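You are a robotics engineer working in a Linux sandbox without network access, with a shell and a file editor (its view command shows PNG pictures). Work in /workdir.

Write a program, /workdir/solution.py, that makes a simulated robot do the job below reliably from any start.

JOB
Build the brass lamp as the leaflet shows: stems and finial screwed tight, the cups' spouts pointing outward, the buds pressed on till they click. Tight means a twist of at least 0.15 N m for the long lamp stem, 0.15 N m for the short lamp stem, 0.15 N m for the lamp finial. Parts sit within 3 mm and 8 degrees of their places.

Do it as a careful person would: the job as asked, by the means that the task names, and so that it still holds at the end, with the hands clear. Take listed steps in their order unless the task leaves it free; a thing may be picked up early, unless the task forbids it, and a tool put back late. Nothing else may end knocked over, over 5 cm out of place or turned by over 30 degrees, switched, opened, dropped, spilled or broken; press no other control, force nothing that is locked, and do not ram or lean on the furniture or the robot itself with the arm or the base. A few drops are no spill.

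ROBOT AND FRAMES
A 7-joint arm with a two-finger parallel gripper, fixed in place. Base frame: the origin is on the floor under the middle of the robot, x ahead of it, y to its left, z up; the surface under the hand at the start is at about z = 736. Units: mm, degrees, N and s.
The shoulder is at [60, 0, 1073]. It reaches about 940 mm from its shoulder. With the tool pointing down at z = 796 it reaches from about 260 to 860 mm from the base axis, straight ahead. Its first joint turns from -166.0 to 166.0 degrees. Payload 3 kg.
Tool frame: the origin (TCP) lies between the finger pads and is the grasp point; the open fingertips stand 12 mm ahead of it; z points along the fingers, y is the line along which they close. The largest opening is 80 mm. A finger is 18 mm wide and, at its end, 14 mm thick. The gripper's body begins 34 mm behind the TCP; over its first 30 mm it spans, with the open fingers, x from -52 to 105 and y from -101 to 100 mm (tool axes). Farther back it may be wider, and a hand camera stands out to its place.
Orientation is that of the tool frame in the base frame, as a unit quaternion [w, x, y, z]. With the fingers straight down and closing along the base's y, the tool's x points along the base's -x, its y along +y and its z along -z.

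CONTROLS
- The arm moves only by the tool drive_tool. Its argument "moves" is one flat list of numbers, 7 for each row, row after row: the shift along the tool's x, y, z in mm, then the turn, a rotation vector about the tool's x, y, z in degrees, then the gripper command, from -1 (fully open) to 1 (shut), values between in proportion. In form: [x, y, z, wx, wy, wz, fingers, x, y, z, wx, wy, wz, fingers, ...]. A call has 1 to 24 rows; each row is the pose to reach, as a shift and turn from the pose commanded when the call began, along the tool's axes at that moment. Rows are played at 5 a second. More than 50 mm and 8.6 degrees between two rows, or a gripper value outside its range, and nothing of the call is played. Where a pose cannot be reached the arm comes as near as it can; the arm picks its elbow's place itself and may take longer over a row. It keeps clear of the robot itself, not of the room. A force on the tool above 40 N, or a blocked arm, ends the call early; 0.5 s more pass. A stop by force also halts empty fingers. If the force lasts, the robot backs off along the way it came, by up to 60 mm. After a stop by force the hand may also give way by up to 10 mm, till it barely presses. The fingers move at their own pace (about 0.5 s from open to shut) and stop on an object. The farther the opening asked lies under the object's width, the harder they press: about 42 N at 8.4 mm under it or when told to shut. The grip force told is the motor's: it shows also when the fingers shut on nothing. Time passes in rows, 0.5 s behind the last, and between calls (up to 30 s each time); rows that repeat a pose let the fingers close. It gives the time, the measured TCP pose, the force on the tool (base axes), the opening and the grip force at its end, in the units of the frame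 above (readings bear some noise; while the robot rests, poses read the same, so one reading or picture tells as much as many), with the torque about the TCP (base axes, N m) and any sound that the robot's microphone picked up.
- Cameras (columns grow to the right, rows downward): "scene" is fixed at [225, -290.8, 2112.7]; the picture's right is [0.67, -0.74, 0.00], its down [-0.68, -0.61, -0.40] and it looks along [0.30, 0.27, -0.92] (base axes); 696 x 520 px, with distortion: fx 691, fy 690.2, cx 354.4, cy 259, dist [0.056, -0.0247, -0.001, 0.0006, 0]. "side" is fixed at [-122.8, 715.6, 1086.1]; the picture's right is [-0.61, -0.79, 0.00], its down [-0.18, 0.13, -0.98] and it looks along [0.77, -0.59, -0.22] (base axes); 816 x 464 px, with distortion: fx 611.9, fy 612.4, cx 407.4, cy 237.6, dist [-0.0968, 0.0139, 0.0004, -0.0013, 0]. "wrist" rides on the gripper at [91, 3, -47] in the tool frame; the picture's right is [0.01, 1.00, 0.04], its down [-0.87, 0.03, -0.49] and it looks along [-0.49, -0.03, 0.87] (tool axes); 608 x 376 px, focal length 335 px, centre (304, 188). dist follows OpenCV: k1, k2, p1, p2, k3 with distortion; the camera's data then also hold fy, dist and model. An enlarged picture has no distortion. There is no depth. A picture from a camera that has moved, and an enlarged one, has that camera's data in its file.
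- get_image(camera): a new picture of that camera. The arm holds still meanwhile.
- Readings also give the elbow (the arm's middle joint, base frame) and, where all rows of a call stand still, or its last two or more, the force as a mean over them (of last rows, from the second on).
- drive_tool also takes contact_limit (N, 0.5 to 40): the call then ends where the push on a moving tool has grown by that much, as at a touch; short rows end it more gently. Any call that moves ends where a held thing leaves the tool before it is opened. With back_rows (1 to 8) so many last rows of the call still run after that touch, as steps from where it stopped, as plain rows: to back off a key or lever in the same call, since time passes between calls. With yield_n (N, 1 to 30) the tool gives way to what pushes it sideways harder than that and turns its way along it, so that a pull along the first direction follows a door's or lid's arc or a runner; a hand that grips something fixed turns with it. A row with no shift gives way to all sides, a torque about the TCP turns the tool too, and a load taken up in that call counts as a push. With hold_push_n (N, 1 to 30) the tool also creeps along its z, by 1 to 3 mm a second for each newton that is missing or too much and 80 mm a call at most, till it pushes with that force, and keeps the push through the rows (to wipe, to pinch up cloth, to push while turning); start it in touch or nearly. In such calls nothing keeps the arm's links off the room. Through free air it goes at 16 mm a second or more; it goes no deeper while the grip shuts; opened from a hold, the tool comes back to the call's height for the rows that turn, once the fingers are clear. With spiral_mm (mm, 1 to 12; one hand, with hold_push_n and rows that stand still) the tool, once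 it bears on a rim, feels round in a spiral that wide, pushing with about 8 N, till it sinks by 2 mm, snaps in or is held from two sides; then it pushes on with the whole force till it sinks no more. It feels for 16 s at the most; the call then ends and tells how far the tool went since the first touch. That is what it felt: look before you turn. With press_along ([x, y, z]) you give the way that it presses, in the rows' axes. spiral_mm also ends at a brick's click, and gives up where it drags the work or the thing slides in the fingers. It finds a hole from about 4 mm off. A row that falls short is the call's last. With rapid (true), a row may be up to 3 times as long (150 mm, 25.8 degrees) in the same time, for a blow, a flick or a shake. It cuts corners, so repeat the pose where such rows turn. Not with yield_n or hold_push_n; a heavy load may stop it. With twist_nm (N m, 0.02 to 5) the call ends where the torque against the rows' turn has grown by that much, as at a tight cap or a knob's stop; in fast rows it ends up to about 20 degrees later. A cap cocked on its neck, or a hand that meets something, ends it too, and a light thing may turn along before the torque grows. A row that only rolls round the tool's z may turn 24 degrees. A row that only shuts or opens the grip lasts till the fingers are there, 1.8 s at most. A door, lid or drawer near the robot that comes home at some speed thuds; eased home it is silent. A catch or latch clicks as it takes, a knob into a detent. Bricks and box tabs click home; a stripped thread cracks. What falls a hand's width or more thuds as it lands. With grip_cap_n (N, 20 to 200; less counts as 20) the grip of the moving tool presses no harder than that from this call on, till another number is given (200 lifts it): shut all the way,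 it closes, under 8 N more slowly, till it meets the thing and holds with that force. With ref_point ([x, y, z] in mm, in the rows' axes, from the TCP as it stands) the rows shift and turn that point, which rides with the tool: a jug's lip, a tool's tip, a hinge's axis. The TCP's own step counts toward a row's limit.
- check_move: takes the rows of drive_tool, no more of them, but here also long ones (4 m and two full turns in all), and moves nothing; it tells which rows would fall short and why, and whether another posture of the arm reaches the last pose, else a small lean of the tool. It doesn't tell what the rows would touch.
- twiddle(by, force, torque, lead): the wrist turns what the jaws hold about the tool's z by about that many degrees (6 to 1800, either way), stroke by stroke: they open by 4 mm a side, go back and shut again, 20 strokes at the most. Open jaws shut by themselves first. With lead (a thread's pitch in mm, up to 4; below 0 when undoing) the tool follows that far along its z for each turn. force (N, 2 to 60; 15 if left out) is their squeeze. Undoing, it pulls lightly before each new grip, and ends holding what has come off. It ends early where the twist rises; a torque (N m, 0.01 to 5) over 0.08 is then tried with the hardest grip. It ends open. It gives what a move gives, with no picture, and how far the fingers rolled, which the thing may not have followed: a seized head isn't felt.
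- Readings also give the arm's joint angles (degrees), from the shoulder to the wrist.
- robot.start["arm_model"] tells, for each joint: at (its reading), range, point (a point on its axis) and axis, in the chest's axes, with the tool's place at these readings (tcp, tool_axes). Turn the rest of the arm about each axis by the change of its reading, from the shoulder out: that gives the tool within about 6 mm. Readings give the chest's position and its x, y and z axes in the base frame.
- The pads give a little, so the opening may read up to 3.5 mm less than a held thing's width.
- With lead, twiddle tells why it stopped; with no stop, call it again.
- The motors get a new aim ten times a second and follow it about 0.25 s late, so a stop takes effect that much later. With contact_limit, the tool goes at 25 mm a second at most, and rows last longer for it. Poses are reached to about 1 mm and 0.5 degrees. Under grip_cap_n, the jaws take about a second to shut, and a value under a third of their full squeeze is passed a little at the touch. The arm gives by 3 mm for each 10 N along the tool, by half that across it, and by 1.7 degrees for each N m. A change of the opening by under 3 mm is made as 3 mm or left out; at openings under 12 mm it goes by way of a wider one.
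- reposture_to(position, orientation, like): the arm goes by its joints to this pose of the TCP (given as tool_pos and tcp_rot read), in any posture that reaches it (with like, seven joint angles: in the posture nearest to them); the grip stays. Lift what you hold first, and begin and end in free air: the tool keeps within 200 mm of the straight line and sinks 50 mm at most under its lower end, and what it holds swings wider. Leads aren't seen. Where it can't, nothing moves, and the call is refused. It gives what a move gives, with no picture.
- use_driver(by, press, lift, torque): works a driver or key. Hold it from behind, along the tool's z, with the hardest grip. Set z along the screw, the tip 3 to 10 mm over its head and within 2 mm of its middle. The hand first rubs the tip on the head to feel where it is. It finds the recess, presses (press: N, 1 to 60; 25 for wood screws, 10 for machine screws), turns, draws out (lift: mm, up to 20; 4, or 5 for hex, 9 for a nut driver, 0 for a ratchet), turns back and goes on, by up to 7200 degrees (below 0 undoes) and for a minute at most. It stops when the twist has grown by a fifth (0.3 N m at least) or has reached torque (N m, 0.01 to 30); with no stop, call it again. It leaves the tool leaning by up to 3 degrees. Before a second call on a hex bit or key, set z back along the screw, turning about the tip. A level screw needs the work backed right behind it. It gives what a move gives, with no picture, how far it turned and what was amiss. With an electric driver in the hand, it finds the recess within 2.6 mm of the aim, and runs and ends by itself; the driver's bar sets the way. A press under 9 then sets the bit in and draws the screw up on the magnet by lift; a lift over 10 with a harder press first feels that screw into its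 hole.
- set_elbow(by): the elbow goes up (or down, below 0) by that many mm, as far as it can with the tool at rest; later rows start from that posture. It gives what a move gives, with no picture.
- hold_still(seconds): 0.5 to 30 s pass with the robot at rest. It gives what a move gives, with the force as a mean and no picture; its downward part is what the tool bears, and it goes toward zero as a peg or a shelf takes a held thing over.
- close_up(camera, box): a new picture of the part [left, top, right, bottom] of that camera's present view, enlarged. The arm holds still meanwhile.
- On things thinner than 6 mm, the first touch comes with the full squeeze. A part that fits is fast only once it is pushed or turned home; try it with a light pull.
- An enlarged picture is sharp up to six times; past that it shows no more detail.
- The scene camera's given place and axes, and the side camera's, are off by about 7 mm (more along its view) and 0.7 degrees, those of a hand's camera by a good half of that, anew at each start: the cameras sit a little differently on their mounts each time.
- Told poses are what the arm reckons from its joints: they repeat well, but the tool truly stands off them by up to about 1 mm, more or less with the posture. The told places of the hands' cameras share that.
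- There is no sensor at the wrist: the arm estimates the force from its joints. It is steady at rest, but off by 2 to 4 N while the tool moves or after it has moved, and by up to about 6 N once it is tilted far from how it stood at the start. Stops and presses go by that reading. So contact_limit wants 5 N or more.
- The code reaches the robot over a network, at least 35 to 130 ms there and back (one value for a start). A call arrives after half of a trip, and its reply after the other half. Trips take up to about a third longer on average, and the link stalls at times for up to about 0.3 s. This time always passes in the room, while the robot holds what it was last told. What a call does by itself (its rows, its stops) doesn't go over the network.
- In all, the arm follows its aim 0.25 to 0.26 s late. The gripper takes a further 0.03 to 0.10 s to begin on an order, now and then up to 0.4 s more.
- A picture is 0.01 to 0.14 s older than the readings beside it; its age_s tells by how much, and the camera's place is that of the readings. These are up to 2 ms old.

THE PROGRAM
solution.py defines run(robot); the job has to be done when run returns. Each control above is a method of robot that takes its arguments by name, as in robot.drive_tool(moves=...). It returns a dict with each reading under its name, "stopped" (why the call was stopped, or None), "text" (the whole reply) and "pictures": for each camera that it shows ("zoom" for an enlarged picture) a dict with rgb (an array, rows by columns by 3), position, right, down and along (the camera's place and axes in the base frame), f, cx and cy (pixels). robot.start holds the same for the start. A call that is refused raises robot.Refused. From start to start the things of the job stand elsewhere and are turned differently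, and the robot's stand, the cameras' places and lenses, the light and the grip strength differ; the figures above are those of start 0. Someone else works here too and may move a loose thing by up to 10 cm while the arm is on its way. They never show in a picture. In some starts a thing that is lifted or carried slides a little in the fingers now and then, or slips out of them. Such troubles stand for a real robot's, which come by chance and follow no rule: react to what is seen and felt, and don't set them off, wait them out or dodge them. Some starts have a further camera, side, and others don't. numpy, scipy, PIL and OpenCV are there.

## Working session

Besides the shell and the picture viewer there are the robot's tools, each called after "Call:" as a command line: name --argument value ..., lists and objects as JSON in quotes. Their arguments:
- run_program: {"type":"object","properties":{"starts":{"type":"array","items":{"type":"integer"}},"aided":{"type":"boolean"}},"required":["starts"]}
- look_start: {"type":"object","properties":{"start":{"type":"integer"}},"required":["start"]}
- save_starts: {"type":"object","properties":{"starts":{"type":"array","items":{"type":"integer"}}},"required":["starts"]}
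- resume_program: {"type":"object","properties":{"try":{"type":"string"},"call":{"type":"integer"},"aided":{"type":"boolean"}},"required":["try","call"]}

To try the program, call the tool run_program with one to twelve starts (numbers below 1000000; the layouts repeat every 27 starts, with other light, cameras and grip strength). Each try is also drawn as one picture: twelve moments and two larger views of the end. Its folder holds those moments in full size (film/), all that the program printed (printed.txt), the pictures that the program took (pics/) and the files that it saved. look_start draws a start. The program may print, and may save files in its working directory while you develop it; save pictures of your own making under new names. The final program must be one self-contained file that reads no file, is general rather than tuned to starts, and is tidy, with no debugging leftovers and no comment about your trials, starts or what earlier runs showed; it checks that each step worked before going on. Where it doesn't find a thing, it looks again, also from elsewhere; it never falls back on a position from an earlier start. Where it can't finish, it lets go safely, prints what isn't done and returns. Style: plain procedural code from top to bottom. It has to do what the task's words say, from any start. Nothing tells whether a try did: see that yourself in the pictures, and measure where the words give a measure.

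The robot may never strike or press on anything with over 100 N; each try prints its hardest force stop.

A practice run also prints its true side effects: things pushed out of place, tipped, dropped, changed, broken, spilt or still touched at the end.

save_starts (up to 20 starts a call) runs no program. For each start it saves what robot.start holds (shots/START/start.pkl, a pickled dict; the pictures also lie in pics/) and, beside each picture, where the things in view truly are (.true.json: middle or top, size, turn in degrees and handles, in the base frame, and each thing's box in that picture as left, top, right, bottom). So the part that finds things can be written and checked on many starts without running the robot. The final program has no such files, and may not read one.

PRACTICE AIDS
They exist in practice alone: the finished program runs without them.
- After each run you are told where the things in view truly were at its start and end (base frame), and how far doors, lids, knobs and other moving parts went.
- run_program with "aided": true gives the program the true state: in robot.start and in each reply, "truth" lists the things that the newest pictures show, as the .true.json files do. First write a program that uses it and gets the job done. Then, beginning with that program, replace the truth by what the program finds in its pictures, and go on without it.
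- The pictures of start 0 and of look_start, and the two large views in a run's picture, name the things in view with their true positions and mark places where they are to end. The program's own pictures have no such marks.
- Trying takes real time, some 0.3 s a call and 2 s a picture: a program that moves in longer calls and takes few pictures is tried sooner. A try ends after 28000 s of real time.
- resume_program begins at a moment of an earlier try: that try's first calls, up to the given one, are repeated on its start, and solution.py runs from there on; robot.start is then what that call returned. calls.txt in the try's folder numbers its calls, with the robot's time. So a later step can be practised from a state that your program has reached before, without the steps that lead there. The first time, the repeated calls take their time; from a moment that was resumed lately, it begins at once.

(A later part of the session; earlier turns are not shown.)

```bash
cd /workdir && sed -n 520,1080p solution.py
```

```text
    near = cv2.dilate((tone > 0.42).astype(np.uint8), disc(7))
    far = (1 - near).astype(np.float32)
    ground = cv2.blur(tone * far, (5, 5)) / np.maximum(cv2.blur(far, (5, 5)), 1e-3)
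    nearest = distance_transform_edt(near, return_distances=False, return_indices=True)
    ground = cv2.dilate(ground[tuple(nearest)], disc(7))
    axes = np.column_stack([picture["right"], picture["down"], picture["along"]])
    view = {"rgb": np.asarray(picture["rgb"], np.uint8),
            "level": tone - np.where(near, ground + 0.25 * (0.85 - ground), 0.42).astype(np.float32),
            "told": (np.array(picture["position"], float), Rotation.from_matrix(axes).as_matrix()),
            "f": picture["f"], "centre": np.array([picture["cx"], picture["cy"]]) - 0.5,
            "held": [in_hand()] if S["held"] else []}
    place_view(view)
    fingers = silhouette(view, finger_blocks(S["opening"]), S["p"], S["R"])
    view["hidden"] = view["fingers"] = cv2.dilate(fingers, disc(int(view["f"] / 70)))
    return view


def hide(views, parts):
    """Marks what these parts, the fingers and what they hold cover in the views."""
    for view in views:
        mask = np.zeros_like(view["fingers"])
        for part in parts + view["held"]:
            if shows(view, middle_of(part), -130):
                mask |= silhouette(view, SHAPES[part["kind"]], part["p"], part["R"])
        view["hidden"] = view["fingers"] | cv2.dilate(mask, disc(int(view["f"] / 140) + 1))


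def shows(view, point, margin=0.0):
    """Whether a point lies inside a view by a margin in mm."""
    depth = (point - view["eye"]) @ view["axes"][:, 2]
    pixel = project(view, point)
    return depth > 20 and min(*pixel, *(view["level"].shape[::-1] - pixel)) * depth / view["f"] > margin


def place_view(view):
    """Applies the camera's calibration to the place that was told for a view."""
    position, axes = view["told"]
    view["eye"] = position + axes @ S["fix"][:3]
    view["axes"] = axes @ Rotation.from_rotvec(S["fix"][3:]).as_matrix()


def project(view, points):
    d = (points - view["eye"]) @ view["axes"]
    return d[..., :2] / np.maximum(d[..., 2:], 1.0) * view["f"] + view["centre"]


def rays_of(view, pixels):
    flat = (np.asarray(pixels, float) - view["centre"]) / view["f"]
    return np.concatenate([flat, np.ones_like(flat[..., :1])], -1) @ view["axes"].T


def onto_plane(view, pixels, z):
    """Where the rays through some pixels meet the level plane at height z."""
    rays = rays_of(view, pixels)
    return view["eye"] + rays * (z - view["eye"][2]) / np.minimum(rays[..., 2:], -0.05)


def fill_hull(mask, pixels):
    order = cv2.convexHull(pixels.astype(np.float32), returnPoints=False)[:, 0]
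    cv2.fillConvexPoly(mask, np.round(np.clip(pixels[order], -3e4, 3e4) * 16).astype(np.int32), 1, shift=4)
    return order


def silhouette(view, pieces, p, R):
    mask = np.zeros(view["level"].shape, np.uint8)
    for piece in pieces:
        fill_hull(mask, project(view, piece @ R.T + p))
    return mask


def outline(view, pieces, p, R):
    """Points of a shape that lie on its visible outline, their pixels and their outward normals."""
    mask = np.zeros(view["level"].shape, np.uint8)
    spacing = np.clip(1.2 * view["f"] / np.linalg.norm(p - view["eye"]), 1.5, 5)
    points, normals = [], []
    for piece in pieces:
        world = piece @ R.T + p
        pixels = project(view, world)
        order = fill_hull(mask, pixels)
        order = np.append(order, order[0])
        sides = np.diff(pixels[order], axis=0)
        lengths = np.linalg.norm(sides, axis=1) + 1e-9
        ends = np.cumsum(lengths)
        along = np.arange(spacing / 2, min(ends[-1], 8000), spacing)
        k = np.searchsorted(ends, along)
        back = ((ends[k] - along) / lengths[k])[:, None]
        points.append(world[order[k]] * back + world[order[k + 1]] * (1 - back))
        normals.append(sides[k, ::-1] * [1, -1] / lengths[k, None])
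    points, normals = np.vstack(points), np.vstack(normals)
    pixels = project(view, points)
    u, v = np.round(pixels + 2 * normals).astype(int).T
    keep = (u > 3) & (u < mask.shape[1] - 4) & (v > 3) & (v < mask.shape[0] - 4)
    keep[keep] = (mask | view["hidden"])[v[keep], u[keep]] == 0
    return points[keep], pixels[keep], normals[keep]


def outline_errors(view, pieces, p, R, reach):
    """How far (mm) the nearest edge of brass lies outside each outline point; infinite where there is none.

    Also gives how each outline point moves with the shape's pose and with the camera's calibration.
    """
    points, pixels, normals = outline(view, pieces, p, R)
    if not len(points):
        return np.zeros(0), np.zeros((0, 12))
    d = (points - view["eye"]) @ view["axes"]
    scale = np.maximum(d[:, 2], 20) / view["f"]
    span = np.ceil(reach / scale.mean()) + 1
    steps = np.arange(-span, span + 1)
    probes = (pixels[:, None] + steps[:, None] * normals[:, None]).astype(np.float32)
    level = cv2.remap(view["level"], probes[..., 0], probes[..., 1], cv2.INTER_LINEAR, borderMode=cv2.BORDER_REPLICATE)
    edge = (level[:, :-1] > 0) & (level[:, 1:] <= 0)
    at = np.where(edge, steps[:-1] - 0.5 + level[:, :-1] / np.where(edge, level[:, :-1] - level[:, 1:], 1), np.inf)
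    errors = at[np.arange(len(at)), np.abs(at).argmin(1)] * scale
    in_camera = np.column_stack([normals, -(normals * d[:, :2]).sum(1) / np.maximum(d[:, 2], 20)])
    in_base = in_camera @ view["axes"].T
    return errors, np.hstack([in_base, np.cross(points - p, in_base), -in_camera, -np.cross(d, in_camera)])


def fit(pieces, p, R, views, hold, reaches=(6, 4, 3, 2, 1.5, 1.5), camera_too=False):
    """Moves a shape until its outline lies on the brass's edges in all the views.

    `hold` is a 6 x 6 stiffness that ties the shift and the turn to the pose given.
    With `camera_too` the camera's place on the hand is fitted as well.
    """
    p0, R0 = p, R
    size = 12 if camera_too else 6
    stiffness = np.diag([0] * 6 + [1e-3] * 3 + [100.0] * 3)[:size, :size]
    stiffness[:6, :6] = hold
    for reach in reaches:
        errors, slopes = map(np.concatenate, zip(*[outline_errors(v, pieces, p, R, reach) for v in views]))
        found = np.isfinite(errors)
        if found.sum() < 12:
            break
        errors, slopes = errors[found], slopes[found, :size]
        weighted = slopes.T / (1 + (4 * errors / reach) ** 2) * len(views) / len(errors)
        pull = np.concatenate([p0 - p, Rotation.from_matrix(R0 @ R.T).as_rotvec(), -S["fix"]])[:size]
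        change = np.linalg.solve(weighted @ slopes + stiffness, weighted @ errors + stiffness @ pull)
        p, R = p + change[:3], Rotation.from_rotvec(change[3:6]).as_matrix() @ R
        if camera_too:
            S["fix"] = S["fix"] + change[6:]
            for view in views:
                place_view(view)
    return p, R


def agreement(part, views):
    """How well (0 to 1) the visible outline of a part lies on edges of brass."""
    marks = []
    for view in views:
        blur = 0.6 + 0.7 * np.linalg.norm(part["p"] - view["eye"]) / view["f"]
        errors = outline_errors(view, SHAPES[part["kind"]], part["p"], part["R"], 3 * blur)[0]
        marks += list(np.exp(-0.5 * (errors / blur) ** 2))
    return sum(marks) / max(len(marks), 30)


def coverage(part, views):
    """How many more pixels of a part's visible silhouette show brass than don't."""
    masks = [silhouette(view, SHAPES[part["kind"]], part["p"], part["R"]) for view in views]
    return sum(np.sign(view["level"][mask > view["hidden"]]).sum() for mask, view in zip(masks, views))


FREE = np.diag([1e-5, 1e-5, 1e-3, 0.3, 0.3, 0.05])
UPRIGHT = np.diag([1e-5, 1e-5, 1e-5, 1e7, 1e7, 0.05])
RESTING = np.diag([1e-5, 1e-5, 0.05, 1e7, 1e7, 0.05])
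STANDING = np.diag([1e-5, 1e-5, 100, 1e7, 1e7, 0.05])


def camera_at(p, R):
    """A view without a picture: what the hand camera would take in with the tool at this pose."""
    position, axes = S["mount"]
    view = {"told": (p + R @ position, R @ axes), "f": S["lens"][0], "centre": S["lens"][1]}
    place_view(view)
    return view


def learn_camera(picture):
    axes = np.column_stack([picture["right"], picture["down"], picture["along"]])
    S["mount"] = (S["R"].T @ (picture["position"] - S["p"]), S["R"].T @ Rotation.from_matrix(axes).as_matrix())
    S["lens"] = (picture["f"], np.array([picture["cx"], picture["cy"]]))
    S["frame"] = np.array(np.shape(picture["rgb"])[1::-1], float)


def look(points=None, margin=8.0):
    """Takes a picture with the hand camera, enlarged round the given points."""
    if points is not None:
        camera = camera_at(S["p"], S["R"])
        pixels = project(camera, points)
        pad = margin * camera["f"] / np.linalg.norm(points.mean(0) - camera["eye"])
        low, high = np.clip([pixels.min(0) - pad, pixels.max(0) + pad], 0, S["frame"])
        half = S["frame"] / 2 * max(((high - low) / S["frame"]).max(), 0.2)
        if half[0] < 0.48 * S["frame"][0]:
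            middle = np.clip((low + high) / 2, half, S["frame"] - half)
            corners = [int(round(v)) for v in (*(middle - half), *(middle + half))]
            return make_view(S["robot"].close_up(camera="wrist", box=corners)["pictures"]["zoom"])
    return make_view(S["robot"].get_image(camera="wrist")["pictures"]["wrist"])


def aim(target, R, distance):
    """The tool position from which the camera, turned so, looks straight at a point."""
    position, axes = S["mount"]
    return target - R @ (position + distance * axes[:, 2])


# ---------------------------------------------------------------- finding things

def blueness(rgb):
    soft = cv2.GaussianBlur(np.asarray(rgb, np.float32), (0, 0), 0.8)
    return np.log((soft[..., 2] + 4) / (soft[..., 0] + 4))


def glimpse_mats(picture):
    """Notes where the scene camera shows the blue mats, and between which directions, right and left."""
    view = {"eye": np.array(picture["position"], float), "f": picture["f"],
            "axes": np.column_stack([picture["right"], picture["down"], picture["along"]]),
            "centre": np.array([picture["cx"], picture["cy"]])}
    blue = blueness(picture["rgb"])
    mask = cv2.erode((blue > np.median(blue) + 0.5).astype(np.uint8), disc(3))
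    points = onto_plane(view, np.argwhere(mask)[:, ::-1], S["table"])
    points = points[(reach_of(points) > 330) & (reach_of(points) < 950)]
    if len(points) < 100:
        points = np.array([table_point(bearing(S["p"]) + azimuth, 600) for azimuth in range(-25, 26)])
    S["bearings"] = np.percentile(bearing(points), [2, 98])
    set_bounds(points[(bearing(points) > S["bearings"][0]) & (bearing(points) < S["bearings"][1])])


def from_above(view, image, height):
    """An image of a view, laid on the map as if it showed the level at this height over the table."""
    origin = np.append(S["shoulder"][:2] - GRID / 2 * CELL, S["table"] + height)
    lens = np.array([[view["f"], 0, view["centre"][0]], [0, view["f"], view["centre"][1]], [0, 0, 1]])
    homography = lens @ view["axes"].T @ np.column_stack([[CELL, 0, 0], [0, CELL, 0], origin - view["eye"]])
    return cv2.warpPerspective(image.astype(np.float32), homography, (GRID, GRID),
                               flags=cv2.INTER_LINEAR | cv2.WARP_INVERSE_MAP)


def find_mats(views):
    """Maps the mats, and the pegs that stand on them, as far as the views show them."""
    seen, blue, marked = np.zeros((3, GRID, GRID), np.float32)
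    for view in views:
        bare = 1 - (cv2.dilate((view["level"] > 0).astype(np.uint8), disc(2)) | view["fingers"])
        mat = (blueness(view["rgb"]) > S["mat tone"]).astype(np.uint8)
        weight = from_above(view, bare, MAT_HEIGHT) * from_above(view, bare, 0) * view["axes"][2, 2] ** 4
        seen += weight
        blue += weight * np.minimum(from_above(view, mat, MAT_HEIGHT), from_above(view, mat, 0))
        light = view["rgb"][..., 2]
        contrast = np.abs(cv2.GaussianBlur(light, (0, 0), 1) / (cv2.medianBlur(light, 15) + 0.1) - 1)
        marked += weight * from_above(view, contrast * cv2.erode(mat * bare, disc(3)), MAT_HEIGHT + 3)
    fresh = seen > 0.1
    S["blue"][fresh] = (blue > 0.6 * seen)[fresh]
    S["pegs"][fresh] = (marked > 0.07 * seen + 0.03)[fresh]
    S["floor"] = blank()
    solid = cv2.morphologyEx(S["blue"], cv2.MORPH_OPEN, disc(3))
    for edge in cv2.findContours(solid, cv2.RETR_EXTERNAL, cv2.CHAIN_APPROX_SIMPLE)[0]:
        if cv2.contourArea(edge) * CELL ** 2 > 15000 and np.linalg.norm(edge.mean((0, 1)) - GRID / 2) * CELL < 900:
            cv2.fillConvexPoly(S["floor"], np.round(cv2.boxPoints(cv2.minAreaRect(edge))).astype(np.int32), MAT_HEIGHT)
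    mats = np.vstack([cell_places(S["floor"]), points_of(S["lamp"])])
    S["off mats"] = distance_to(stamped([mats]))
    set_bounds(mats)


def raised_points(views):
    """Points above the table, from features that neighbouring views share."""
    sift = cv2.SIFT_create(contrastThreshold=0.012)
    features = []
    for view in views:
        grey = cv2.normalize(cv2.cvtColor(view["rgb"], cv2.COLOR_RGB2GRAY), None, 0, 255, cv2.NORM_MINMAX)
        keys, codes = sift.detectAndCompute(grey, 1 - cv2.dilate(view["fingers"], disc(6)))
        if len(keys) > 1:
            rays = rays_of(view, np.array([key.pt for key in keys]))
            features.append((view["eye"], unit(rays), codes))
    points = [np.zeros((0, 3))]
    for (eye, rays, codes), (other_eye, other_rays, other_codes) in zip(features, features[1:]):
        matches = cv2.BFMatcher(crossCheck=True).match(codes, other_codes)
        a, b = rays[[m.queryIdx for m in matches]], other_rays[[m.trainIdx for m in matches]]
        across = np.cross(a, b)
        distance = (np.cross(other_eye - eye, b) * across).sum(1) / (across ** 2).sum(1)
        meet = (np.abs(unit(across) @ (other_eye - eye)) < 3) & (distance > 200) & (distance < 1000)
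        points.append((eye + a * distance[:, None])[meet])
    points = np.vstack(points)
    return points[points[:, 2] > S["table"] + 20]


def steep_sheet(points):
    """Which of the points make up the largest unbroken steep plane among them."""
    trios = points[np.random.default_rng(0).integers(len(points), size=(3000, 3))]
    normals = unit(np.cross(trios[:, 1] - trios[:, 0], trios[:, 2] - trios[:, 0]) + 1e-9)
    on_plane = np.abs(normals @ points.T - (normals * trios[:, 0]).sum(1, keepdims=True)) < 8
    members = np.flatnonzero(on_plane[np.argmax(on_plane.sum(1) * (np.abs(normals[:, 2]) < 0.75))])
    gaps = np.linalg.norm(points[members, None] - points[members], axis=2)
    dense = (gaps < 50).sum(1) > 5
    groups = connected_components((gaps < 95) & dense & dense[:, None])[1]
    return members[groups == np.bincount(groups).argmax()]


def find_leaflets(views):
    """Maps the leaflets that lean behind and beside the mats."""
    points = raised_points(views)
    slices = []
    while len(points) > 40:
        members = steep_sheet(points)
        sheet, points = points[members], np.delete(points, members, 0)
        if len(sheet) < 40:
            break
        middle = sheet.mean(0)
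        normal = np.linalg.svd(sheet - middle, full_matrices=False)[2][2]
        normal *= np.sign(normal @ (S["shoulder"] - middle))
        along = unit(np.cross(UP, normal))
        slope = np.cross(normal, along) / np.cross(normal, along)[2]
        spread = (sheet - middle) @ along
        edge = middle + np.outer([spread.min() - 30, spread.max() + 30], along) + slope * (S["table"] - middle[2])
        behind = edge + 250 * np.cross(UP, along)
        top = np.percentile(sheet[:, 2], 95) - S["table"]
        if np.ptp(spread) > 120 and top > 120 and 0.15 < normal[2] < 0.75:
            slices += [np.vstack([edge + z * slope + 6 * UP, behind]) for z in np.arange(0, top + 100, 6)]
    S["leaflets"] = stamped(slices)


def resting_turns(kind):
    """Lists of the ways in which a part may rest: one list for each side that it can rest on."""
    sweep, step = {"branch": (72, 6), "bowl": (72, 18), "cup": (360, 30)}.get(kind, (1, 1))
    if kind == "lamp" and len(S["built"]) > STEPS.index("branch"):
        return [[turn("z", yaw) @ S["lamp"]["R"] for yaw in range(-33, 36, 6)]]
    lying = [[turn("ZYZ", [yaw, tilt, 180]) for yaw in range(0, 360, 15)] for tilt in LYING.get(kind, ())]
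    upright = [turn("z", yaw) for yaw in range(0, sweep, step)]
    leaning = [turn("ZYZ", [side, 18, -side]) @ R for side in range(0, 360, 60) for R in upright]
    return [upright] + lying + [leaning] * (kind in ("dish", "bowl", "cup"))


def patches(view):
    """Pixel boxes and areas (mm2) of the brass that nothing accounts for, and their places on the table."""
    mask = cv2.morphologyEx((view["level"] > 0) & (1 - view["hidden"]), cv2.MORPH_OPEN, disc(1))
    found = []
    for x, y, w, h, area in cv2.connectedComponentsWithStats(mask)[2][1:]:
        pixel = np.array([x + w / 2, y + h / 2])
        place = onto_plane(view, pixel, S["table"] + 13)
        scale = (place - view["eye"]) @ view["axes"][:, 2] / view["f"]
        size = max(w, h) * scale
        if area > 30 and area * scale ** 2 > 90 and size < 500 and reach_of(place) < 1000:
            if at_cells(S["leaflets"], place) < 25 and at_cells(S["off mats"], place) < S["search"]:
                found.append({"view": view, "pixel": pixel, "place": place, "scale": scale, "size": size,
                              "area": area * scale ** 2, "whole": shows(view, place, 0.4 * size + 2)})
    return found


def guesses(patch, kinds):
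    """Parts whose silhouettes resemble a patch of brass, the likeliest first."""
    view = patch["view"]
    grain = max(0.7, patch["size"] / 70)
    zoom, side = patch["scale"] / grain, int((1.5 * patch["size"] + 24) / grain)
    offset = side / 2 - zoom * patch["pixel"]
    evidence = np.sign(view["level"]) * (1 - view["hidden"])
    evidence = cv2.warpAffine(evidence, np.column_stack([zoom * np.eye(2), offset]), (side, side))
    window = dict(view, f=view["f"] * zoom, centre=zoom * view["centre"] + offset, level=evidence)
    found = []
    for kind in kinds:
        for turns in resting_turns(kind):
            tried = []
            for R in turns:
                part = {"kind": kind, "p": np.zeros(3), "R": R}
                part["p"][2] = S["table"] + at_cells(S["floor"], patch["place"]) - points_of(part)[:, 2].min()
                middle = middle_of(part)
                part["p"] += onto_plane(view, patch["pixel"], middle[2]) - middle
                pixels = project(view, points_of(part))
                part["p"] += middle_of(part) - onto_plane(view, (pixels.min(0) + pixels.max(0)) / 2, middle[2])
                mask = silhouette(window, SHAPES[kind], part["p"], R)
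                if not 0.25 < mask.sum() * grain ** 2 / patch["area"] < 2.2:
                    break
                outer = cv2.dilate(mask, disc(3)) - mask
                inner = mask - cv2.erode(mask, disc(3))
                template = (mask / mask.sum() + inner / max(inner.sum(), 1)) / 4 - outer / max(outer.sum(), 1) / 2
                x, y, w, h = cv2.boundingRect(outer | mask)
                scores = cv2.matchTemplate(evidence, template[y:y + h, x:x + w].astype(np.float32), cv2.TM_CCORR)
                _, score, _, corner = cv2.minMaxLoc(scores)
                middle = middle_of(part)
                part["p"] += onto_plane(window, project(window, middle) + corner - (x, y), middle[2]) - middle
                tried.append(dict(part, score=score))
            tried.sort(key=lambda part: -part["score"])
            found += tried[:1] + [part for part in tried if angle_between(part["R"], tried[0]["R"]) > 100][:1]
    return sorted(found, key=lambda part: -part["score"])


def floors_under(part):
    """The heights of the ground near a part's middle: two at the edge of a mat."""
    return S["table"] + np.unique(at_cells(S["floor"], middle_of(part) + ring(8, 0, 8))).astype(float)


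def likely_rests(part):
    """Ways to rest on level ground that may be mistaken for how a part lies."""
    kind, R = part["kind"], part["R"]
    if kind == "bud":
        turns = [np.eye(3)] + [turn("ZY", [heading(R[:, 2]) + yaw, tilt])
                               for yaw in (0, 90, 180, 270) for tilt in LYING[kind]]
    else:
        turns = [tipping(R, tilt) @ R for tilt in (0, 180) if abs(tilt_of(R) - tilt) < (40 if kind == "cup" else 12)]
        turns += [level @ turn("x", 180) for level in turns if kind == "cup"]
    for R, floor in product(turns, floors_under(part)):
        p = part["p"] + middle_of(part) - middle_of(dict(part, R=R))
        yield dict(part, p=p + (floor - points_of(dict(part, p=p, R=R))[:, 2].min()) * UP, R=R)


def fitted(part, views, hold, reaches=(6, 4, 3, 3, 2, 2, 1.5)):
    p, R = fit(SHAPES[part["kind"]], part["p"], part["R"], views, hold, reaches)
    return dict(part, p=p, R=R, score=agreement(dict(part, p=p, R=R), views))


def refit(part, views):
    """The part as the views show it, level on the table or a mat if that suits them, with its score."""
    free = fitted(part, views, FREE)
    rests = [fitted(rest, views, RESTING, (6, 4, 3, 2, 1.5)) for rest in likely_rests(free)]
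    return max(rests + [free], key=lambda part: credible(part) + part["score"] - 0.1 * (part is free))


def best_views(point, views):
    showing = [view for view in views if shows(view, point, 5)]
    return sorted(showing, key=lambda view: np.linalg.norm(point - view["eye"]) / view["f"])[:5]


def best_spin(part, views, spins, measure=agreement):
    """The part, turned about its axis by that one of the angles which suits the views best."""
    return max((dict(part, R=part["R"] @ turn("z", spin)) for spin in spins), key=lambda spun: measure(spun, views))


def take_stock(views, centre, radius):
    """Brings the list of loose parts up to date round a place. Gives the places of brass that it can't make out."""
    for part in [part for part in S["parts"] if apart(middle_of(part), centre) < radius]:
        showing = best_views(middle_of(part), views)
        hide(showing, everything_but(part))
        if not covered(part, showing):
            part.update(refit(part, showing))
            if not credible(part):
                forget(part)
    hide(views, everything_but(None))
    waiting = [patch for view in views for patch in patches(view)
               if apart(patch["place"], centre) < radius and confirmed(patch, views)]
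    waiting.sort(key=lambda patch: (not patch["whole"], patch["scale"] / patch["size"]))
    puzzles = []
    for patch in waiting:
        showing = best_views(patch["place"], views)
        hide(showing + [patch["view"]], everything_but(None))
        for rest in patches(patch["view"]):
            tries = sum(apart(place, rest["place"]) < 25 for place in puzzles)
            if apart(rest["place"], patch["place"]) > patch["size"] / 2 or tries > 2:
                continue
            part = recognise(rest, showing)
            if part:
                S["parts"].append(part)
            else:
                puzzles.append(rest["place"])
    return thinned([place for place in puzzles
                    if all(apart(points_of(part), place).min() > 15 for part in everything_but(None))], 50)


def recognise(patch, views):
    """The part that a patch of brass shows, if at least two views bear it out."""
    likely = guesses(patch, sorted(set(STEPS[len(S["built"]):])))
    found = [refit(part, views) for part in likely[:5] if part["score"] > max(0.45, likely[0]["score"] - 0.13)]
    found = [refit(best_spin(part, views, range(0, 360, 10)), views) if part["kind"] == "cup" else part
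             for part in found]
    return max((part for part in found if credible(part) and not covered(part, views)),
               key=lambda part: part["score"], default=None)


def credible(part):
    """Whether a part suits its views and lies on the table or a mat, neither floating nor sunk in."""
    points = points_of(part)
    heights = points[:, 2] - S["table"] - at_cells(S["floor"], points[:, None] + ring(8, 0, 4)).min(1)
    return part["score"] > 0.62 and -4 < heights.min() < 14 and reach_of(part["p"]) < 1000


def confirmed(patch, views):
    """Whether most views of its place show brass there."""
    votes = []
    for view in best_views(patch["place"], views):
        x, y = project(view, patch["place"]).astype(int)
        r = int((6 + patch["size"] / 4) * view["f"] / np.linalg.norm(patch["place"] - view["eye"]))
        window = np.s_[max(y - r, 0):y + r + 1, max(x - r, 0):x + r + 1]
        if not view["fingers"][y, x]:
            votes.append(((view["level"][window] > 0) & (view["hidden"][window] == 0)).mean() > 0.08)
    return len(votes) > 0 and np.mean(votes) > 0.55


def covered(part, views):
    """Whether fewer than two views show the better half of a part."""
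    masks = [silhouette(view, SHAPES[part["kind"]], part["p"], part["R"]) for view in views]
    return sum(2 * int((mask & view["hidden"]).sum()) < mask.sum() for mask, view in zip(masks, views)) < 2


def everything_but(part):
    return [other for other in S["parts"] + [S["lamp"]] if other and other is not part]


def forget(part):
    S["parts"] = [other for other in S["parts"] if other is not part]


def find_lamp(views):
    """Looks for the lamp, as far as it is built, anywhere in the views."""
    hide(views, [])
    large = sorted((patch for view in views for patch in patches(view) if patch["area"] > 7000),
                   key=lambda patch: (not patch["whole"], patch["scale"]))
    likely = [part for patch in large[:8] for part in guesses(patch, ["lamp"])[:1]]
    best = max(likely, key=lambda part: part["score"], default=None)
    if not best or best["score"] < 0.45:
        return False
    p, R = fit(SHAPES["lamp"], best["p"], best["R"], best_views(best["p"], views), UPRIGHT, (16, 12, 8, 6, 4, 3))
    S["lamp"] = dict(best, p=p, R=R)
    return True


def go_and_look(target, pitch, distance, around=0, points=None):
    """Looks at a place from a direction, from farther off where need be. Gives a list of one view or none."""
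    R = hand_down(bearing(target) + 180 + around, tilt_of(S["mount"][1]) - pitch)
    for extra in (0, 45, 90):
        p = aim(target, R, distance + extra)
        hand = placed(np.vstack([HAND, *finger_blocks(80, 0)]), p, R)
        if arm_fits(p, R)[1][0] and headroom(hand, 21) > 25 and way_to(p, R):
            travel(p, R)
            return [look(points, 15)]
    return []


def look_over(targets):
    """Views of some places on the table, the nearest place first: from the robot's side, or else from the lamp's."""
    targets, views, last = list(targets), [], S["p"]
    while targets:
        last = targets.pop(int(np.argmin([np.linalg.norm(target - last) for target in targets])))
        pitch = np.interp(reach_of(last), [400, 590, 750, 900], [5, 20, 33, 50])
        outward = wrap(heading(last - S["lamp"]["p"]) - bearing(last))
        views += go_and_look(last, pitch, 300) or go_and_look(last, max(pitch, 38), 300, outward)
    return views


def lookouts(nearest, farthest):
    """Places, a picture's overlap apart, that lie so far off the mats and what is between them."""
    targets = np.array([table_point(azimuth, reach) for reach in (300, 420, 580, 740, 880)
                        for azimuth in bearing(S["lamp"]["p"]) + np.degrees(np.arange(-4.5, 5) * 160 / reach)])
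    off = at_cells(S["off mats"], targets) + 70 * (np.abs(reach_of(targets) - 580) > 200)
    return targets[(off >= nearest) & (off < farthest)]


def overview():
    """Views across the table from the robot's side: a far row and a near row."""
    azimuths = np.linspace(S["bearings"][0] + 10, S["bearings"][1] - 10, 6)
    if abs(bearing(S["p"]) - azimuths[0]) > abs(bearing(S["p"]) - azimuths[-1]):
        azimuths = azimuths[::-1]
    far = [view for azimuth in azimuths for view in go_and_look(table_point(azimuth, 730), 52, 490)]
    return far + [view for azimuth in azimuths[-2:0:-1] for view in go_and_look(table_point(azimuth, 560), 32, 430)]


def feel_table():
    """The table's height, from the touch of a fingertip on the foot's stud."""
    R = hand_down(bearing(S["lamp"]["p"]) + 180)
    rise = SEATS["dish"][1] + 12.2
    p = S["lamp"]["p"] + rise * UP + 6 * R[:, 1]
    S["jaws"] = 0
    travel(p + 50 * UP, R)
    touched = not feel_to(p + 11 * UP, R) and feel_to(p - 11 * UP, R, step=1)
    height = S["p"][2] - rise
    S["jaws"] = 80
    line(p + 70 * UP, R, step=25)
    if not touched:
        raise RuntimeError("the foot isn't where it was seen")
```

```bash
cd /workdir && sed -n 1080,1520p solution.py
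```

```text
        raise RuntimeError("the foot isn't where it was seen")
    return height


def calibrate():
    """Learns the table's height, and the hand camera's true place from views all round the foot."""
    lamp, views = S["lamp"], []
    for around, pitch, distance, aside in ((0, 38, 360, 170), (-75, 33, 220, 100), (0, 4, 240, -100), (0, 30, 178, 0),
                                           (80, 15, 230, -100), (160, 30, 178, 0), (80, 35, 240, 100)):
        target = lamp["p"] + aside * toward(bearing(lamp["p"]) + around + 90)
        views += go_and_look(target, pitch, distance, around + bearing(lamp["p"]) - bearing(target), points_of(lamp))
    if len(views) < 4:
        raise RuntimeError("the hand can't look round the foot")
    reaches = (12, 10, 8, 6, 4, 3, 2, 1.5, 1.5)
    lamp["p"] = fit(SHAPES["foot"], lamp["p"], lamp["R"], views, UPRIGHT, reaches, camera_too=True)[0]
    if min(agreement(lamp, [view]) for view in views) < 0.5:
        raise RuntimeError("the views of the foot disagree")
    draw_map()
    S["table"] = lamp["p"][2] = feel_table()
    lamp["p"] = fit(SHAPES["foot"], lamp["p"], lamp["R"], views, STANDING, reaches, camera_too=True)[0]
    S["calibrated"] = True


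def missing():
    """The kinds of part of which too few are known."""
    known = [part["kind"] for part in S["parts"] + S["built"]]
    return [kind for kind in SEATS if known.count(kind) < STEPS.count(kind)]


def find_bearings():
    """The first look at the table: finds the foot and the leaflets, and calibrates the camera. Gives its views."""
    S["fix"] = np.zeros(6)
    views = overview()
    find_leaflets(views)
    if not find_lamp(views):
        S["bearings"] = S["bearings"] + [-8, 8]
        raise RuntimeError("the lamp's foot isn't to be seen")
    draw_map()
    calibrate()
    for view in views:
        place_view(view)
    find_leaflets(views)
    tones = np.concatenate([blueness(view["rgb"])[(view["level"] < 0) & (view["fingers"] == 0)] for view in views[-4:]])
    S["mat tone"] = np.percentile(tones, [35, 95]).mean()
    find_mats(views)
    return views


def survey():
    """Finds the mats and the loose parts, looking farther and closer while any is missing."""
    S["jaws"], S["search"] = 80, 170
    draw_map()
    views = [] if S["calibrated"] else find_bearings()
    views += look_over(lookouts(0, 70))
    find_mats(views)
    settle_stock(views)
    if missing():
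        S["search"] = 400
        settle_stock(views + look_over(lookouts(70, 260)) + overview())
    set_bounds(cell_places(S["off mats"] == 0))
    S["stale"] = False


def settle_stock(views):
    """Takes stock of the whole table, and has a closer look at what stays unclear."""
    puzzles = take_stock(views, S["shoulder"], np.inf)
    for place in sorted(puzzles, key=lambda place: at_cells(S["off mats"], place))[:6]:
        if missing():
            draw_map()
            pitch = np.interp(reach_of(place), [400, 750, 900], [15, 33, 50])
            closer = [view for around in (-35, 0, 35)
                      for view in go_and_look(place, pitch + abs(around) / 4, 230, around)]
            take_stock(closer, place, 70)


# ---------------------------------------------------------------- planning

# On an upright part: the height of the fingertips, and the part's width between the pads.
UPRIGHT_GRIPS = {"dish": (7, 22), "long stem": (50, 25.7), "branch": (10, 24.2), "short stem": (29.5, 23.9),
                 "cup": (3, 39.9), "bud": (5.5, 14.8), "bowl": (8.5, 22), "finial": (15, 26.6)}
# On a lying part: places along its axis, the best first, each with the width there.
LYING_GRIPS = {"long stem": ((29, 29.6), (57.6, 25.7)), "short stem": ((27, 23.6), (43, 23.9)),
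               "finial": ((26.4, 26.6),), "bud": ((11.5, 14.8),)}
# How crooked a part may be let go of and still rock upright.
CROOKED = {"long stem": 13, "short stem": 16, "finial": 18, "bud": 21, "cup": 100, "dish": 30, "branch": 30, "bowl": 30}
# How far behind a grasp the hand waits, and how far from the lamp's axis a part is out of its way.
BACK = 110
LAMP_ROOM = 190
STANCES = np.array([hand_down(0, lean) for lean in range(-37, 55)])


def grip_pose(origin, frame, yaw, lean):
    """The tool pose with the pads over a frame's origin and the fingertips' lowest edge level with it."""
    a = np.radians(lean)
    anchor = np.array([-9 * np.sin(2 * a), 0, 12])
    R = frame @ hand_down(yaw, lean)
    return origin + frame[:, 2] * (9 - abs(anchor[0])) * abs(np.sin(a)) - R @ anchor, R


def upright_grasps(part):
    """Grasps from above. `regrasps` tells how often the part has to be set down before it can be mounted."""
    kind, grasps = part["kind"], []
    height, width = UPRIGHT_GRIPS[kind]
    frame = part["R"] if kind == "cup" else part["R"] @ turn("z", -heading(part["R"][:, 0]))
    for yaw, lean, higher in product(range(0, 360, 12), (0, 20, -20, 30, -30, 44), (0, 3, 6.5)):
        if (higher and kind in ("dish", "bowl")) or (kind == "branch" and not 0 <= lean <= 30):
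            continue
        if kind == "cup" and abs(wrap(yaw, 180)) > 36:
            continue
        p, R = grip_pose(part["p"] + (height + higher) * frame[:, 2], frame, yaw, lean)
        ready = 0 <= lean <= 30 * (kind in FLAT) and tilt_of(frame) < 6 and (higher < 6 or kind == "cup")
        if ready and kind == "cup":
            ready = len(S["built"]) < STEPS.index("cup") or bool(mountings(moved(part, -R.T @ p, R.T)))
        if kind != "bud" or higher < 6:
            grasps.append({"p": p, "R": R, "width": width, "regrasps": int(not ready),
                           "cost": abs(lean) / 2 + 6 * higher + (kind == "cup") * abs(wrap(yaw, 180)) / 2})
    return grasps


def standing_lean(held):
    """The hand's lean at which a held part's axis points up."""
    return np.degrees(np.arctan2(held["R"][0, 2], -held["R"][2, 2]))


def standing_stances(held):
    """The hand's turns that best stand a held part on the bare table, each with how crooked that leaves it."""
    ups = STANCES[:, 2]
    crooked = np.degrees(np.arccos(np.clip(ups @ held["R"][:, 2], -1, 1)))
    lowest = np.minimum((HAND @ ups.T).min(0) - 6.5, (np.vstack(finger_blocks(20)) @ ups.T).min(0) - 1.2)
    allowed = (crooked < CROOKED[held["kind"]]) & (lowest > (points_of(held) @ ups.T).min(0))
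    return [(STANCES[k], crooked[k]) for k in np.argsort(crooked) if allowed[k]][:3:2]


def lying_stances(held):
    """The hand's turns that lay a held part down: level, or else as it was taken."""
    R = held["taken"][1]
    return [tipping(R @ held["R"], 90) @ R, R] if 6 < abs(tilt_of(R @ held["R"]) - 90) < 50 else [R]


def turning_grasps(cup):
    """Grasps across a cup that leans, stands on edge or lies upside down, for a turn of the hand to right it."""
    centre, grasps = cup["p"] + 10.6 * cup["R"][:, 2], []
    for yaw, lean, depth in product(range(0, 360, 12), (0, 20, -20, 32, -32, -28, 43, 48), (11, 8, 5, 2.5, 1.5, 0.5)):
        p, R = grip_pose(centre - depth * UP, np.eye(3), yaw, lean)
        spoutward, _, askew = np.abs(R[:, 1] @ cup["R"])
        if spoutward < 0.7 and askew < min(0.5, depth / 20):
            stands = standing_stances(moved(cup, -R.T @ p, R.T))
            grasps.append({"p": p, "R": R, "width": 41, "regrasps": 1 if stands else 2,
                           "cost": (2 * stands[0][1] if stands else 200) + 100 * askew + 100 / depth})
    return grasps


@cache
def slanting_pinch(kind, yaw):
    """Where pads that are turned by `yaw` from square meet a lying part most nearly face to face.

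    Gives that point (x along the part), the room that the part needs there, and how far off the pads' middles it bears.
    """
    side = np.vstack([np.linspace(piece[:-40:40], piece[40::40], 12).reshape(-1, 3) for piece in SHAPES[kind]])
    edge = np.vstack([side, side * [-1, 1, 1]])[:, [2, 0, 1]] @ turn("z", yaw)
    balance = LYING_GRIPS[kind][0][0] * np.cos(np.radians(yaw))
    pinches = []
    for shift in range(-12, 13):
        x, y = np.abs(edge[:, 0] - balance - shift), edge[:, 1]
        touching = [np.argmax(np.where(x < 11, sign * y - 0.15 * x, -np.inf)) for sign in (1, -1)]
        middle = y[touching].mean()
        pinches.append((x[touching].max() + abs(shift) / 5, shift, middle, 2 * np.abs(y[x < 18] - middle).max()))
    flaw, shift, middle, width = min(pinches)
    return turn("z", yaw) @ [balance + shift, middle, 0], np.ceil(width), flaw


def lying_grasps(part):
    """Grasps of a lying part. With the fingers leaning toward its base, one turn of the hand stands it up."""
    kind, axis, grasps = part["kind"], part["R"][:, 2], []
    level = turn("ZY", [heading(axis) + 180, 90 - tilt_of(part["R"])])
    stances = [(0, lean) for lean in (48, 43, 30, 15, 0, -15, -28)]
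    stances += [(180, lean) for lean in (-32, -28, -24, -15, 0, 15, 30, 44)]
    for rank, (along, width) in enumerate(LYING_GRIPS[kind]):
        depths = (5.5, 4, 2.5) if kind == "bud" else (9, 6, 3.5, 2)
        for (yaw, lean), roll, depth in product(stances, (0, 10, -10, 18, -18), depths):
            frame = level @ turn("x", roll)
            p, R = grip_pose(part["p"] + along * axis - depth * frame[:, 2], frame, yaw, lean)
            stands = standing_stances(moved(part, -R.T @ p, R.T)) if depth > 3 else []
            grasps.append({"p": p, "R": R, "width": width, "regrasps": 1 if stands else 2,
                           "cost": (stands[0][1] if stands else abs(lean) / 2) + abs(roll) + 100 / depth + 40 * rank})
    for yaw, lean, roll in product(range(10, 360, 10), (0, 20, -20, 32, 44), (0, 12, -12)):
        point, width, flaw = slanting_pinch(kind, yaw)
        if width < 66 and flaw < 8:
            frame = turn("ZX", [heading(axis) + yaw, roll])
            p, R = grip_pose(part["p"] - level @ point - 5.5 * frame[:, 2], frame, 0, lean)
            grasps.append({"p": p, "R": R, "width": width, "regrasps": 2,
                           "cost": 50 + abs(lean) / 2 + 2 * abs(roll) + abs(wrap(yaw, 180)) / 4 + 5 * flaw})
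    return grasps


def grasps_of(part):
    tilt = tilt_of(part["R"])
    if part["kind"] == "cup" and tilt > 6:
        return turning_grasps(part) + upright_grasps(part)
    return lying_grasps(part) if tilt > 50 and part["kind"] in LYING_GRIPS else upright_grasps(part)


def way_out(p, R):
    """Where the tool waits before it takes a part at a pose, and where it carries it to first."""
    return p + 15 * UP - BACK * R[..., 2]


def rated(options):
    """Those of the tool poses where hand and arm have room, the cheapest first, each with its jaws' opening."""
    fitting = []
    for width in {option["width"] for option in options}:
        left = [option for option in options if option["width"] == width]
        for spare, gap, cost in ((12, 6, 0), (12, 3, 10), (7, 3, 20), (7, 1.5, 45)):
            if left:
                P, R = (np.array([option[key] for option in left]) for key in ("p", "R"))
                fits = hand_fits(P, R, skin(finger_blocks(width + spare, width), 4), gap, beneath=True)
                fitting += [dict(option, jaws=width + spare, cost=option["cost"] + cost)
                            for option in compress(left, fits)]
                left = list(compress(left, ~fits))
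    if not fitting:
        return []
    P, R = (np.array([option[key] for option in fitting]) for key in ("p", "R"))
    q, fits = arm_fits(P, R)
    fits &= arm_fits(way_out(P, R), R)[1]
    for share in (0.2, 0.4, 0.6, 0.8, 1):
        fits &= hand_fits(P + share * (way_out(P, R) - P), R, skin(finger_blocks(30), 10), 3, beneath=share < 1)
    costs = np.maximum(np.abs(q[:, 6] + 45) - 100, 0) / 3 + np.abs(q[:, 4]) / 8 + np.maximum(20 - q[:, 5], 0)
    costs += angle_between(R, S["R"]) / 15
    for failed in S["failed"]:
        costs += 70 * ((np.linalg.norm(P - failed["p"], axis=1) < 15) & (angle_between(R, failed["R"]) < 30))
    fitting = [dict(option, cost=option["cost"] + cost) for option, cost in zip(fitting, costs)]
    return sorted(compress(fitting, fits), key=lambda option: option["cost"])


def best_grasp(part, most_regrasps=2, like=None):
    """The best grasp that the present map allows, or None. One that is turned like a former plan is preferred."""
    grasps = grasps_of(part)
    for grasp in grasps:
        grasp["cost"] += 100 * grasp["regrasps"] - 40 * bool(like and angle_between(like["R"], grasp["R"]) < 8)
    found = []
    for regrasps in range(most_regrasps + 1):
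        if not found or found[0]["cost"] > 100 * regrasps:
            found += rated([grasp for grasp in grasps if grasp["regrasps"] == regrasps])[:1]
    return min(found, key=lambda grasp: grasp["cost"], default=None)


def plan_grasp(part, finished=False, like=None):
    draw_map(part, finished)
    return best_grasp(part, like=like)


def free_spots(radius):
    """Level places on or near the mats with room for a part of this radius, the best first."""
    spots = np.array([table_point(azimuth, reach) for reach in range(370, 720, 15)
                      for azimuth in bearing(S["lamp"]["p"]) + np.arange(-70, 70, 1.5)])
    room = at_cells(distance_to(S["map"][0][0] > S["floor"]), spots) - radius
    level = at_cells(distance_to(cv2.morphologyEx(S["floor"], cv2.MORPH_GRADIENT, disc(1))), spots)
    off_lamp, off_mats = apart(spots, S["lamp"]["p"]), at_cells(S["off mats"], spots)
    costs = (np.abs(reach_of(spots) - 520) / 5 + apart(spots, S["p"]) / 20
             - np.minimum(room, 100) - np.minimum(level, 50) - np.minimum(off_lamp, 240) / 2)
    allowed = (room > 20) & (level > min(radius + 8, 50))
    allowed &= (off_lamp > 200) & (off_mats < np.where(off_lamp < 330, 130, 50))
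    for failed in S["failed"]:
        costs += 100 * (apart(spots, failed["p"]) < 80) * ("spot" in failed)
    spots[:, 2] += at_cells(S["floor"], spots)
    return thinned(spots[allowed][np.argsort(costs[allowed])], 50)[:14]


def plan_set_down():
    """A tool pose that leaves the held part, upright if possible, where it can be taken again to better effect.

    With no room anywhere, the part goes back to where it was.
    """
    held = S["held"]
    draw_map(finished=True)
    stances = [(R, 0, 0, 4 * min(crooked, 20 + crooked / 10)) for R, crooked in standing_stances(held)]
    stances += [(R, drop, 1, 300 + 20 * drop + 200 * rank)
                for rank, R in enumerate(lying_stances(held)) for drop in (0, 3, 8)]
    options = []
    for stance, drop, regrasps, cost in stances:
        part = moved(held, np.zeros(3), stance)
        base = np.append((middle_of(part) if regrasps else part["p"])[:2], points_of(part)[:, 2].min() - drop)
        for rank, spot in enumerate(free_spots(apart(points_of(part), base).max())):
            for spin in turn("z", np.arange(0, 360, 20)[:, None]):
                options.append({"p": spot - spin @ base, "R": spin @ stance, "width": S["opening"] + 2, "spot": spot,
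                                "regrasps": regrasps, "cost": cost + 3 * rank})
    p, R = held["taken"]
    part = moved(held, p, R)
    best = {"p": p, "R": R, "spot": np.append(middle_of(part)[:2], points_of(part)[:, 2].min()),
            "jaws": S["opening"] + 9, "cost": np.inf}
    for option in rated(options)[:60]:
        if best["cost"] > option["cost"] + 100 * option["regrasps"] + 75:
            grasp = best_grasp(as_left(option), option["regrasps"])
            option["cost"] += grasp["cost"] if grasp else 1000
            best = min(best, option, key=lambda option: option["cost"])
    return best


def as_left(option):
    """The held part as it will rest once it is set down."""
    part = moved(S["held"], option["p"], option["R"])
    tilt = tilt_of(part["R"])
    if tilt < CROOKED[part["kind"]] + 5 or part["kind"] in FLAT:
        return dict(part, p=np.append(part["p"][:2], option["spot"][2]), R=tipping(part["R"], 0) @ part["R"])
    middle = middle_of(part)
    part["R"] = tipping(part["R"], min(LYING[part["kind"]], key=lambda rest: abs(rest - tilt))) @ part["R"]
    part["p"] += middle - middle_of(part)
    part["p"][2] += option["spot"][2] - points_of(part)[:, 2].min()
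    return part


def free_places(kind):
    """Where a part of this kind may still go, in the lamp's frame.

    The bowl's corners lie between the arms, once the finial has dragged it along.
    """
    seat = SEATS[kind][0] * UP
    if kind not in ("cup", "bud"):
        return [{"kind": kind, "p": seat, "R": turn("z", (36 + BOWL_DRAG) * (kind == "bowl"))}]
    places = [{"kind": kind, "p": seat + PIN_CIRCLE * toward(72 * k), "R": turn("z", 72 * k)} for k in range(5)]
    return [place for place in places if not any(np.allclose(place["p"], part["p"]) for part in S["built"])]


def mount_pose(place, held):
    """The tool pose that has a held part at its place on the lamp."""
    target = on_lamp(place)
    R = hand_down(0, standing_lean(held) if held["kind"] in FLAT else 0)
    R = turn("z", heading(target["R"][:, 0]) - heading(R @ held["R"][:, 0])) @ R
    return target["p"] - R @ held["p"], R


def mountings(held):
    """The places, each turned as it may be, to which the arm can bring a held part, the easiest first.

    At the branch's arms the camera has to be on the outside, away from the stem.
    """
    kind, options = held["kind"], []
    for place, spin in product(free_places(kind), range(0, 360, PERIODS.get(kind, 12))):
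        spun = dict(place, R=turn("z", spin) @ place["R"])
        p, R = mount_pose(spun, held)
        inward = abs(wrap(heading(R[:, 0]) - heading(on_lamp(place)["R"][:, 0]))) * (kind in ("cup", "bud"))
        if inward < 42:
            options.append((spun, p, R, inward))
    if not options:
        return []
    places, P, R, inward = zip(*options)
    q, reached = arm_fits(P, R)
    return [places[k] for k in np.argsort(np.abs(q[:, 6]) / 4 + np.maximum(80 - q[:, 3], 0) + inward) if reached[k]]


def plan_lamp_move():
    """A place for the lamp on the bare table, in easy reach and far from the loose parts, and the lift on its way."""
    draw_map(S["lamp"])
    p = S["lamp"]["p"]
    spots = np.array([table_point(azimuth, reach) for reach in range(450, 665, 10)
                      for azimuth in bearing(p) + np.arange(-25, 25, 0.7)])
    spots = spots[(headroom(spots[:, None], 75) == 0) & (at_cells(S["off mats"], spots) < 130)]
    if not len(spots):
        raise RuntimeError("there is no other place for the lamp")
    lifts = 18 - headroom(np.linspace(p, spots, 20, axis=1), 75)
    room = np.min([apart(spots, middle_of(part)) for part in S["parts"]], 0, initial=LAMP_ROOM)
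    best = np.argmin(apart(spots, p) + 2 * lifts - 4 * room)
    return spots[best], lifts[best]


def due_parts():
    kind = STEPS[len(S["built"])]
    due = [part for part in S["parts"] if part["kind"] == kind]
    if not due:
        raise RuntimeError(f"no {kind} is to be found")
    return due


def choose_part():
    """The part to take next and its grasp, or None.

    While the lamp is still low, the parts that it would shut in come first.
    If no part of the kind that is due can be taken, one of its neighbours has to make room.
    """
    due = due_parts()
    if due[0]["kind"] == "long stem":
        for part in sorted(S["parts"], key=lambda part: apart(middle_of(part), S["lamp"]["p"])):
            if part is not due[0] and "taken" not in part and apart(middle_of(part), S["lamp"]["p"]) < 260:
                now, later = plan_grasp(part), plan_grasp(part, finished=True)
                if now and (not later or later["cost"] > now["cost"] + 60):
                    return part, now
    plans = [(part, grasp) for part in due if (grasp := plan_grasp(part))]
    if plans:
        return min(plans, key=lambda plan: plan[1]["cost"])
    for part in sorted(S["parts"], key=lambda part: apart(points_of(part), middle_of(due[0])).min()):
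        if apart(points_of(part), middle_of(due[0])).min() < 100 and (grasp := plan_grasp(part)):
            return part, grasp
    return None


# ---------------------------------------------------------------- handling parts

def look_round(p, R, centre):
    """Takes stock round a place from two poses behind a tool pose, and ends at the nearer one."""
    draw_map()
    views = []
    for aside in ((0, 60, 0), (0, -60, 0), (50, 0, -30), (0, 0, -50)):
        far = way_out(p, R) + R @ aside
        if arm_fits(far, R)[1][0] and hand_fits(far, R, skin(finger_blocks(80), 10), 6):
            travel(far, R)
            views.append(look())
            line(way_out(p, R), R)
            break
    else:
        travel(way_out(p, R), R)
    views.append(look())
    line(p - 60 * R[:, 2], R, step=25)
    views.append(look())
    known = len(S["parts"])
    puzzles = take_stock(views, centre, 75)
    S["stale"] |= len(S["parts"]) < known
    if any(apart(place, centre) < 60 for place in puzzles):
        raise RuntimeError("something has come to lie in the hand's way")


def close_in(part, grasp):
    """Measures a part from where the hand is to take it, until the views and the grasp planned from them agree."""
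    for attempt in range(3):
        S["jaws"], S["goal"] = max(grasp["jaws"], 60), grasp
        former, middle = grasp, middle_of(part)
        look_round(grasp["p"], grasp["R"], middle)
        if all(other is not part for other in S["parts"]):
            raise RuntimeError(f"the {part['kind']} isn't where it was")
        grasp, shift = plan_grasp(part, like=former), middle_of(part) - middle
        if grasp and angle_between(former["R"], grasp["R"]) < 15:
            return grasp
        if (attempt or not grasp) and np.linalg.norm(shift) < 2.5:
            return dict(former, p=former["p"] + shift)
        if not grasp:
            break
    raise RuntimeError(f"no grasp suits the {part['kind']}")


def pick_up(part, grasp):
    """Takes a part and lifts it."""
    p, R = grasp["p"], grasp["R"]
```

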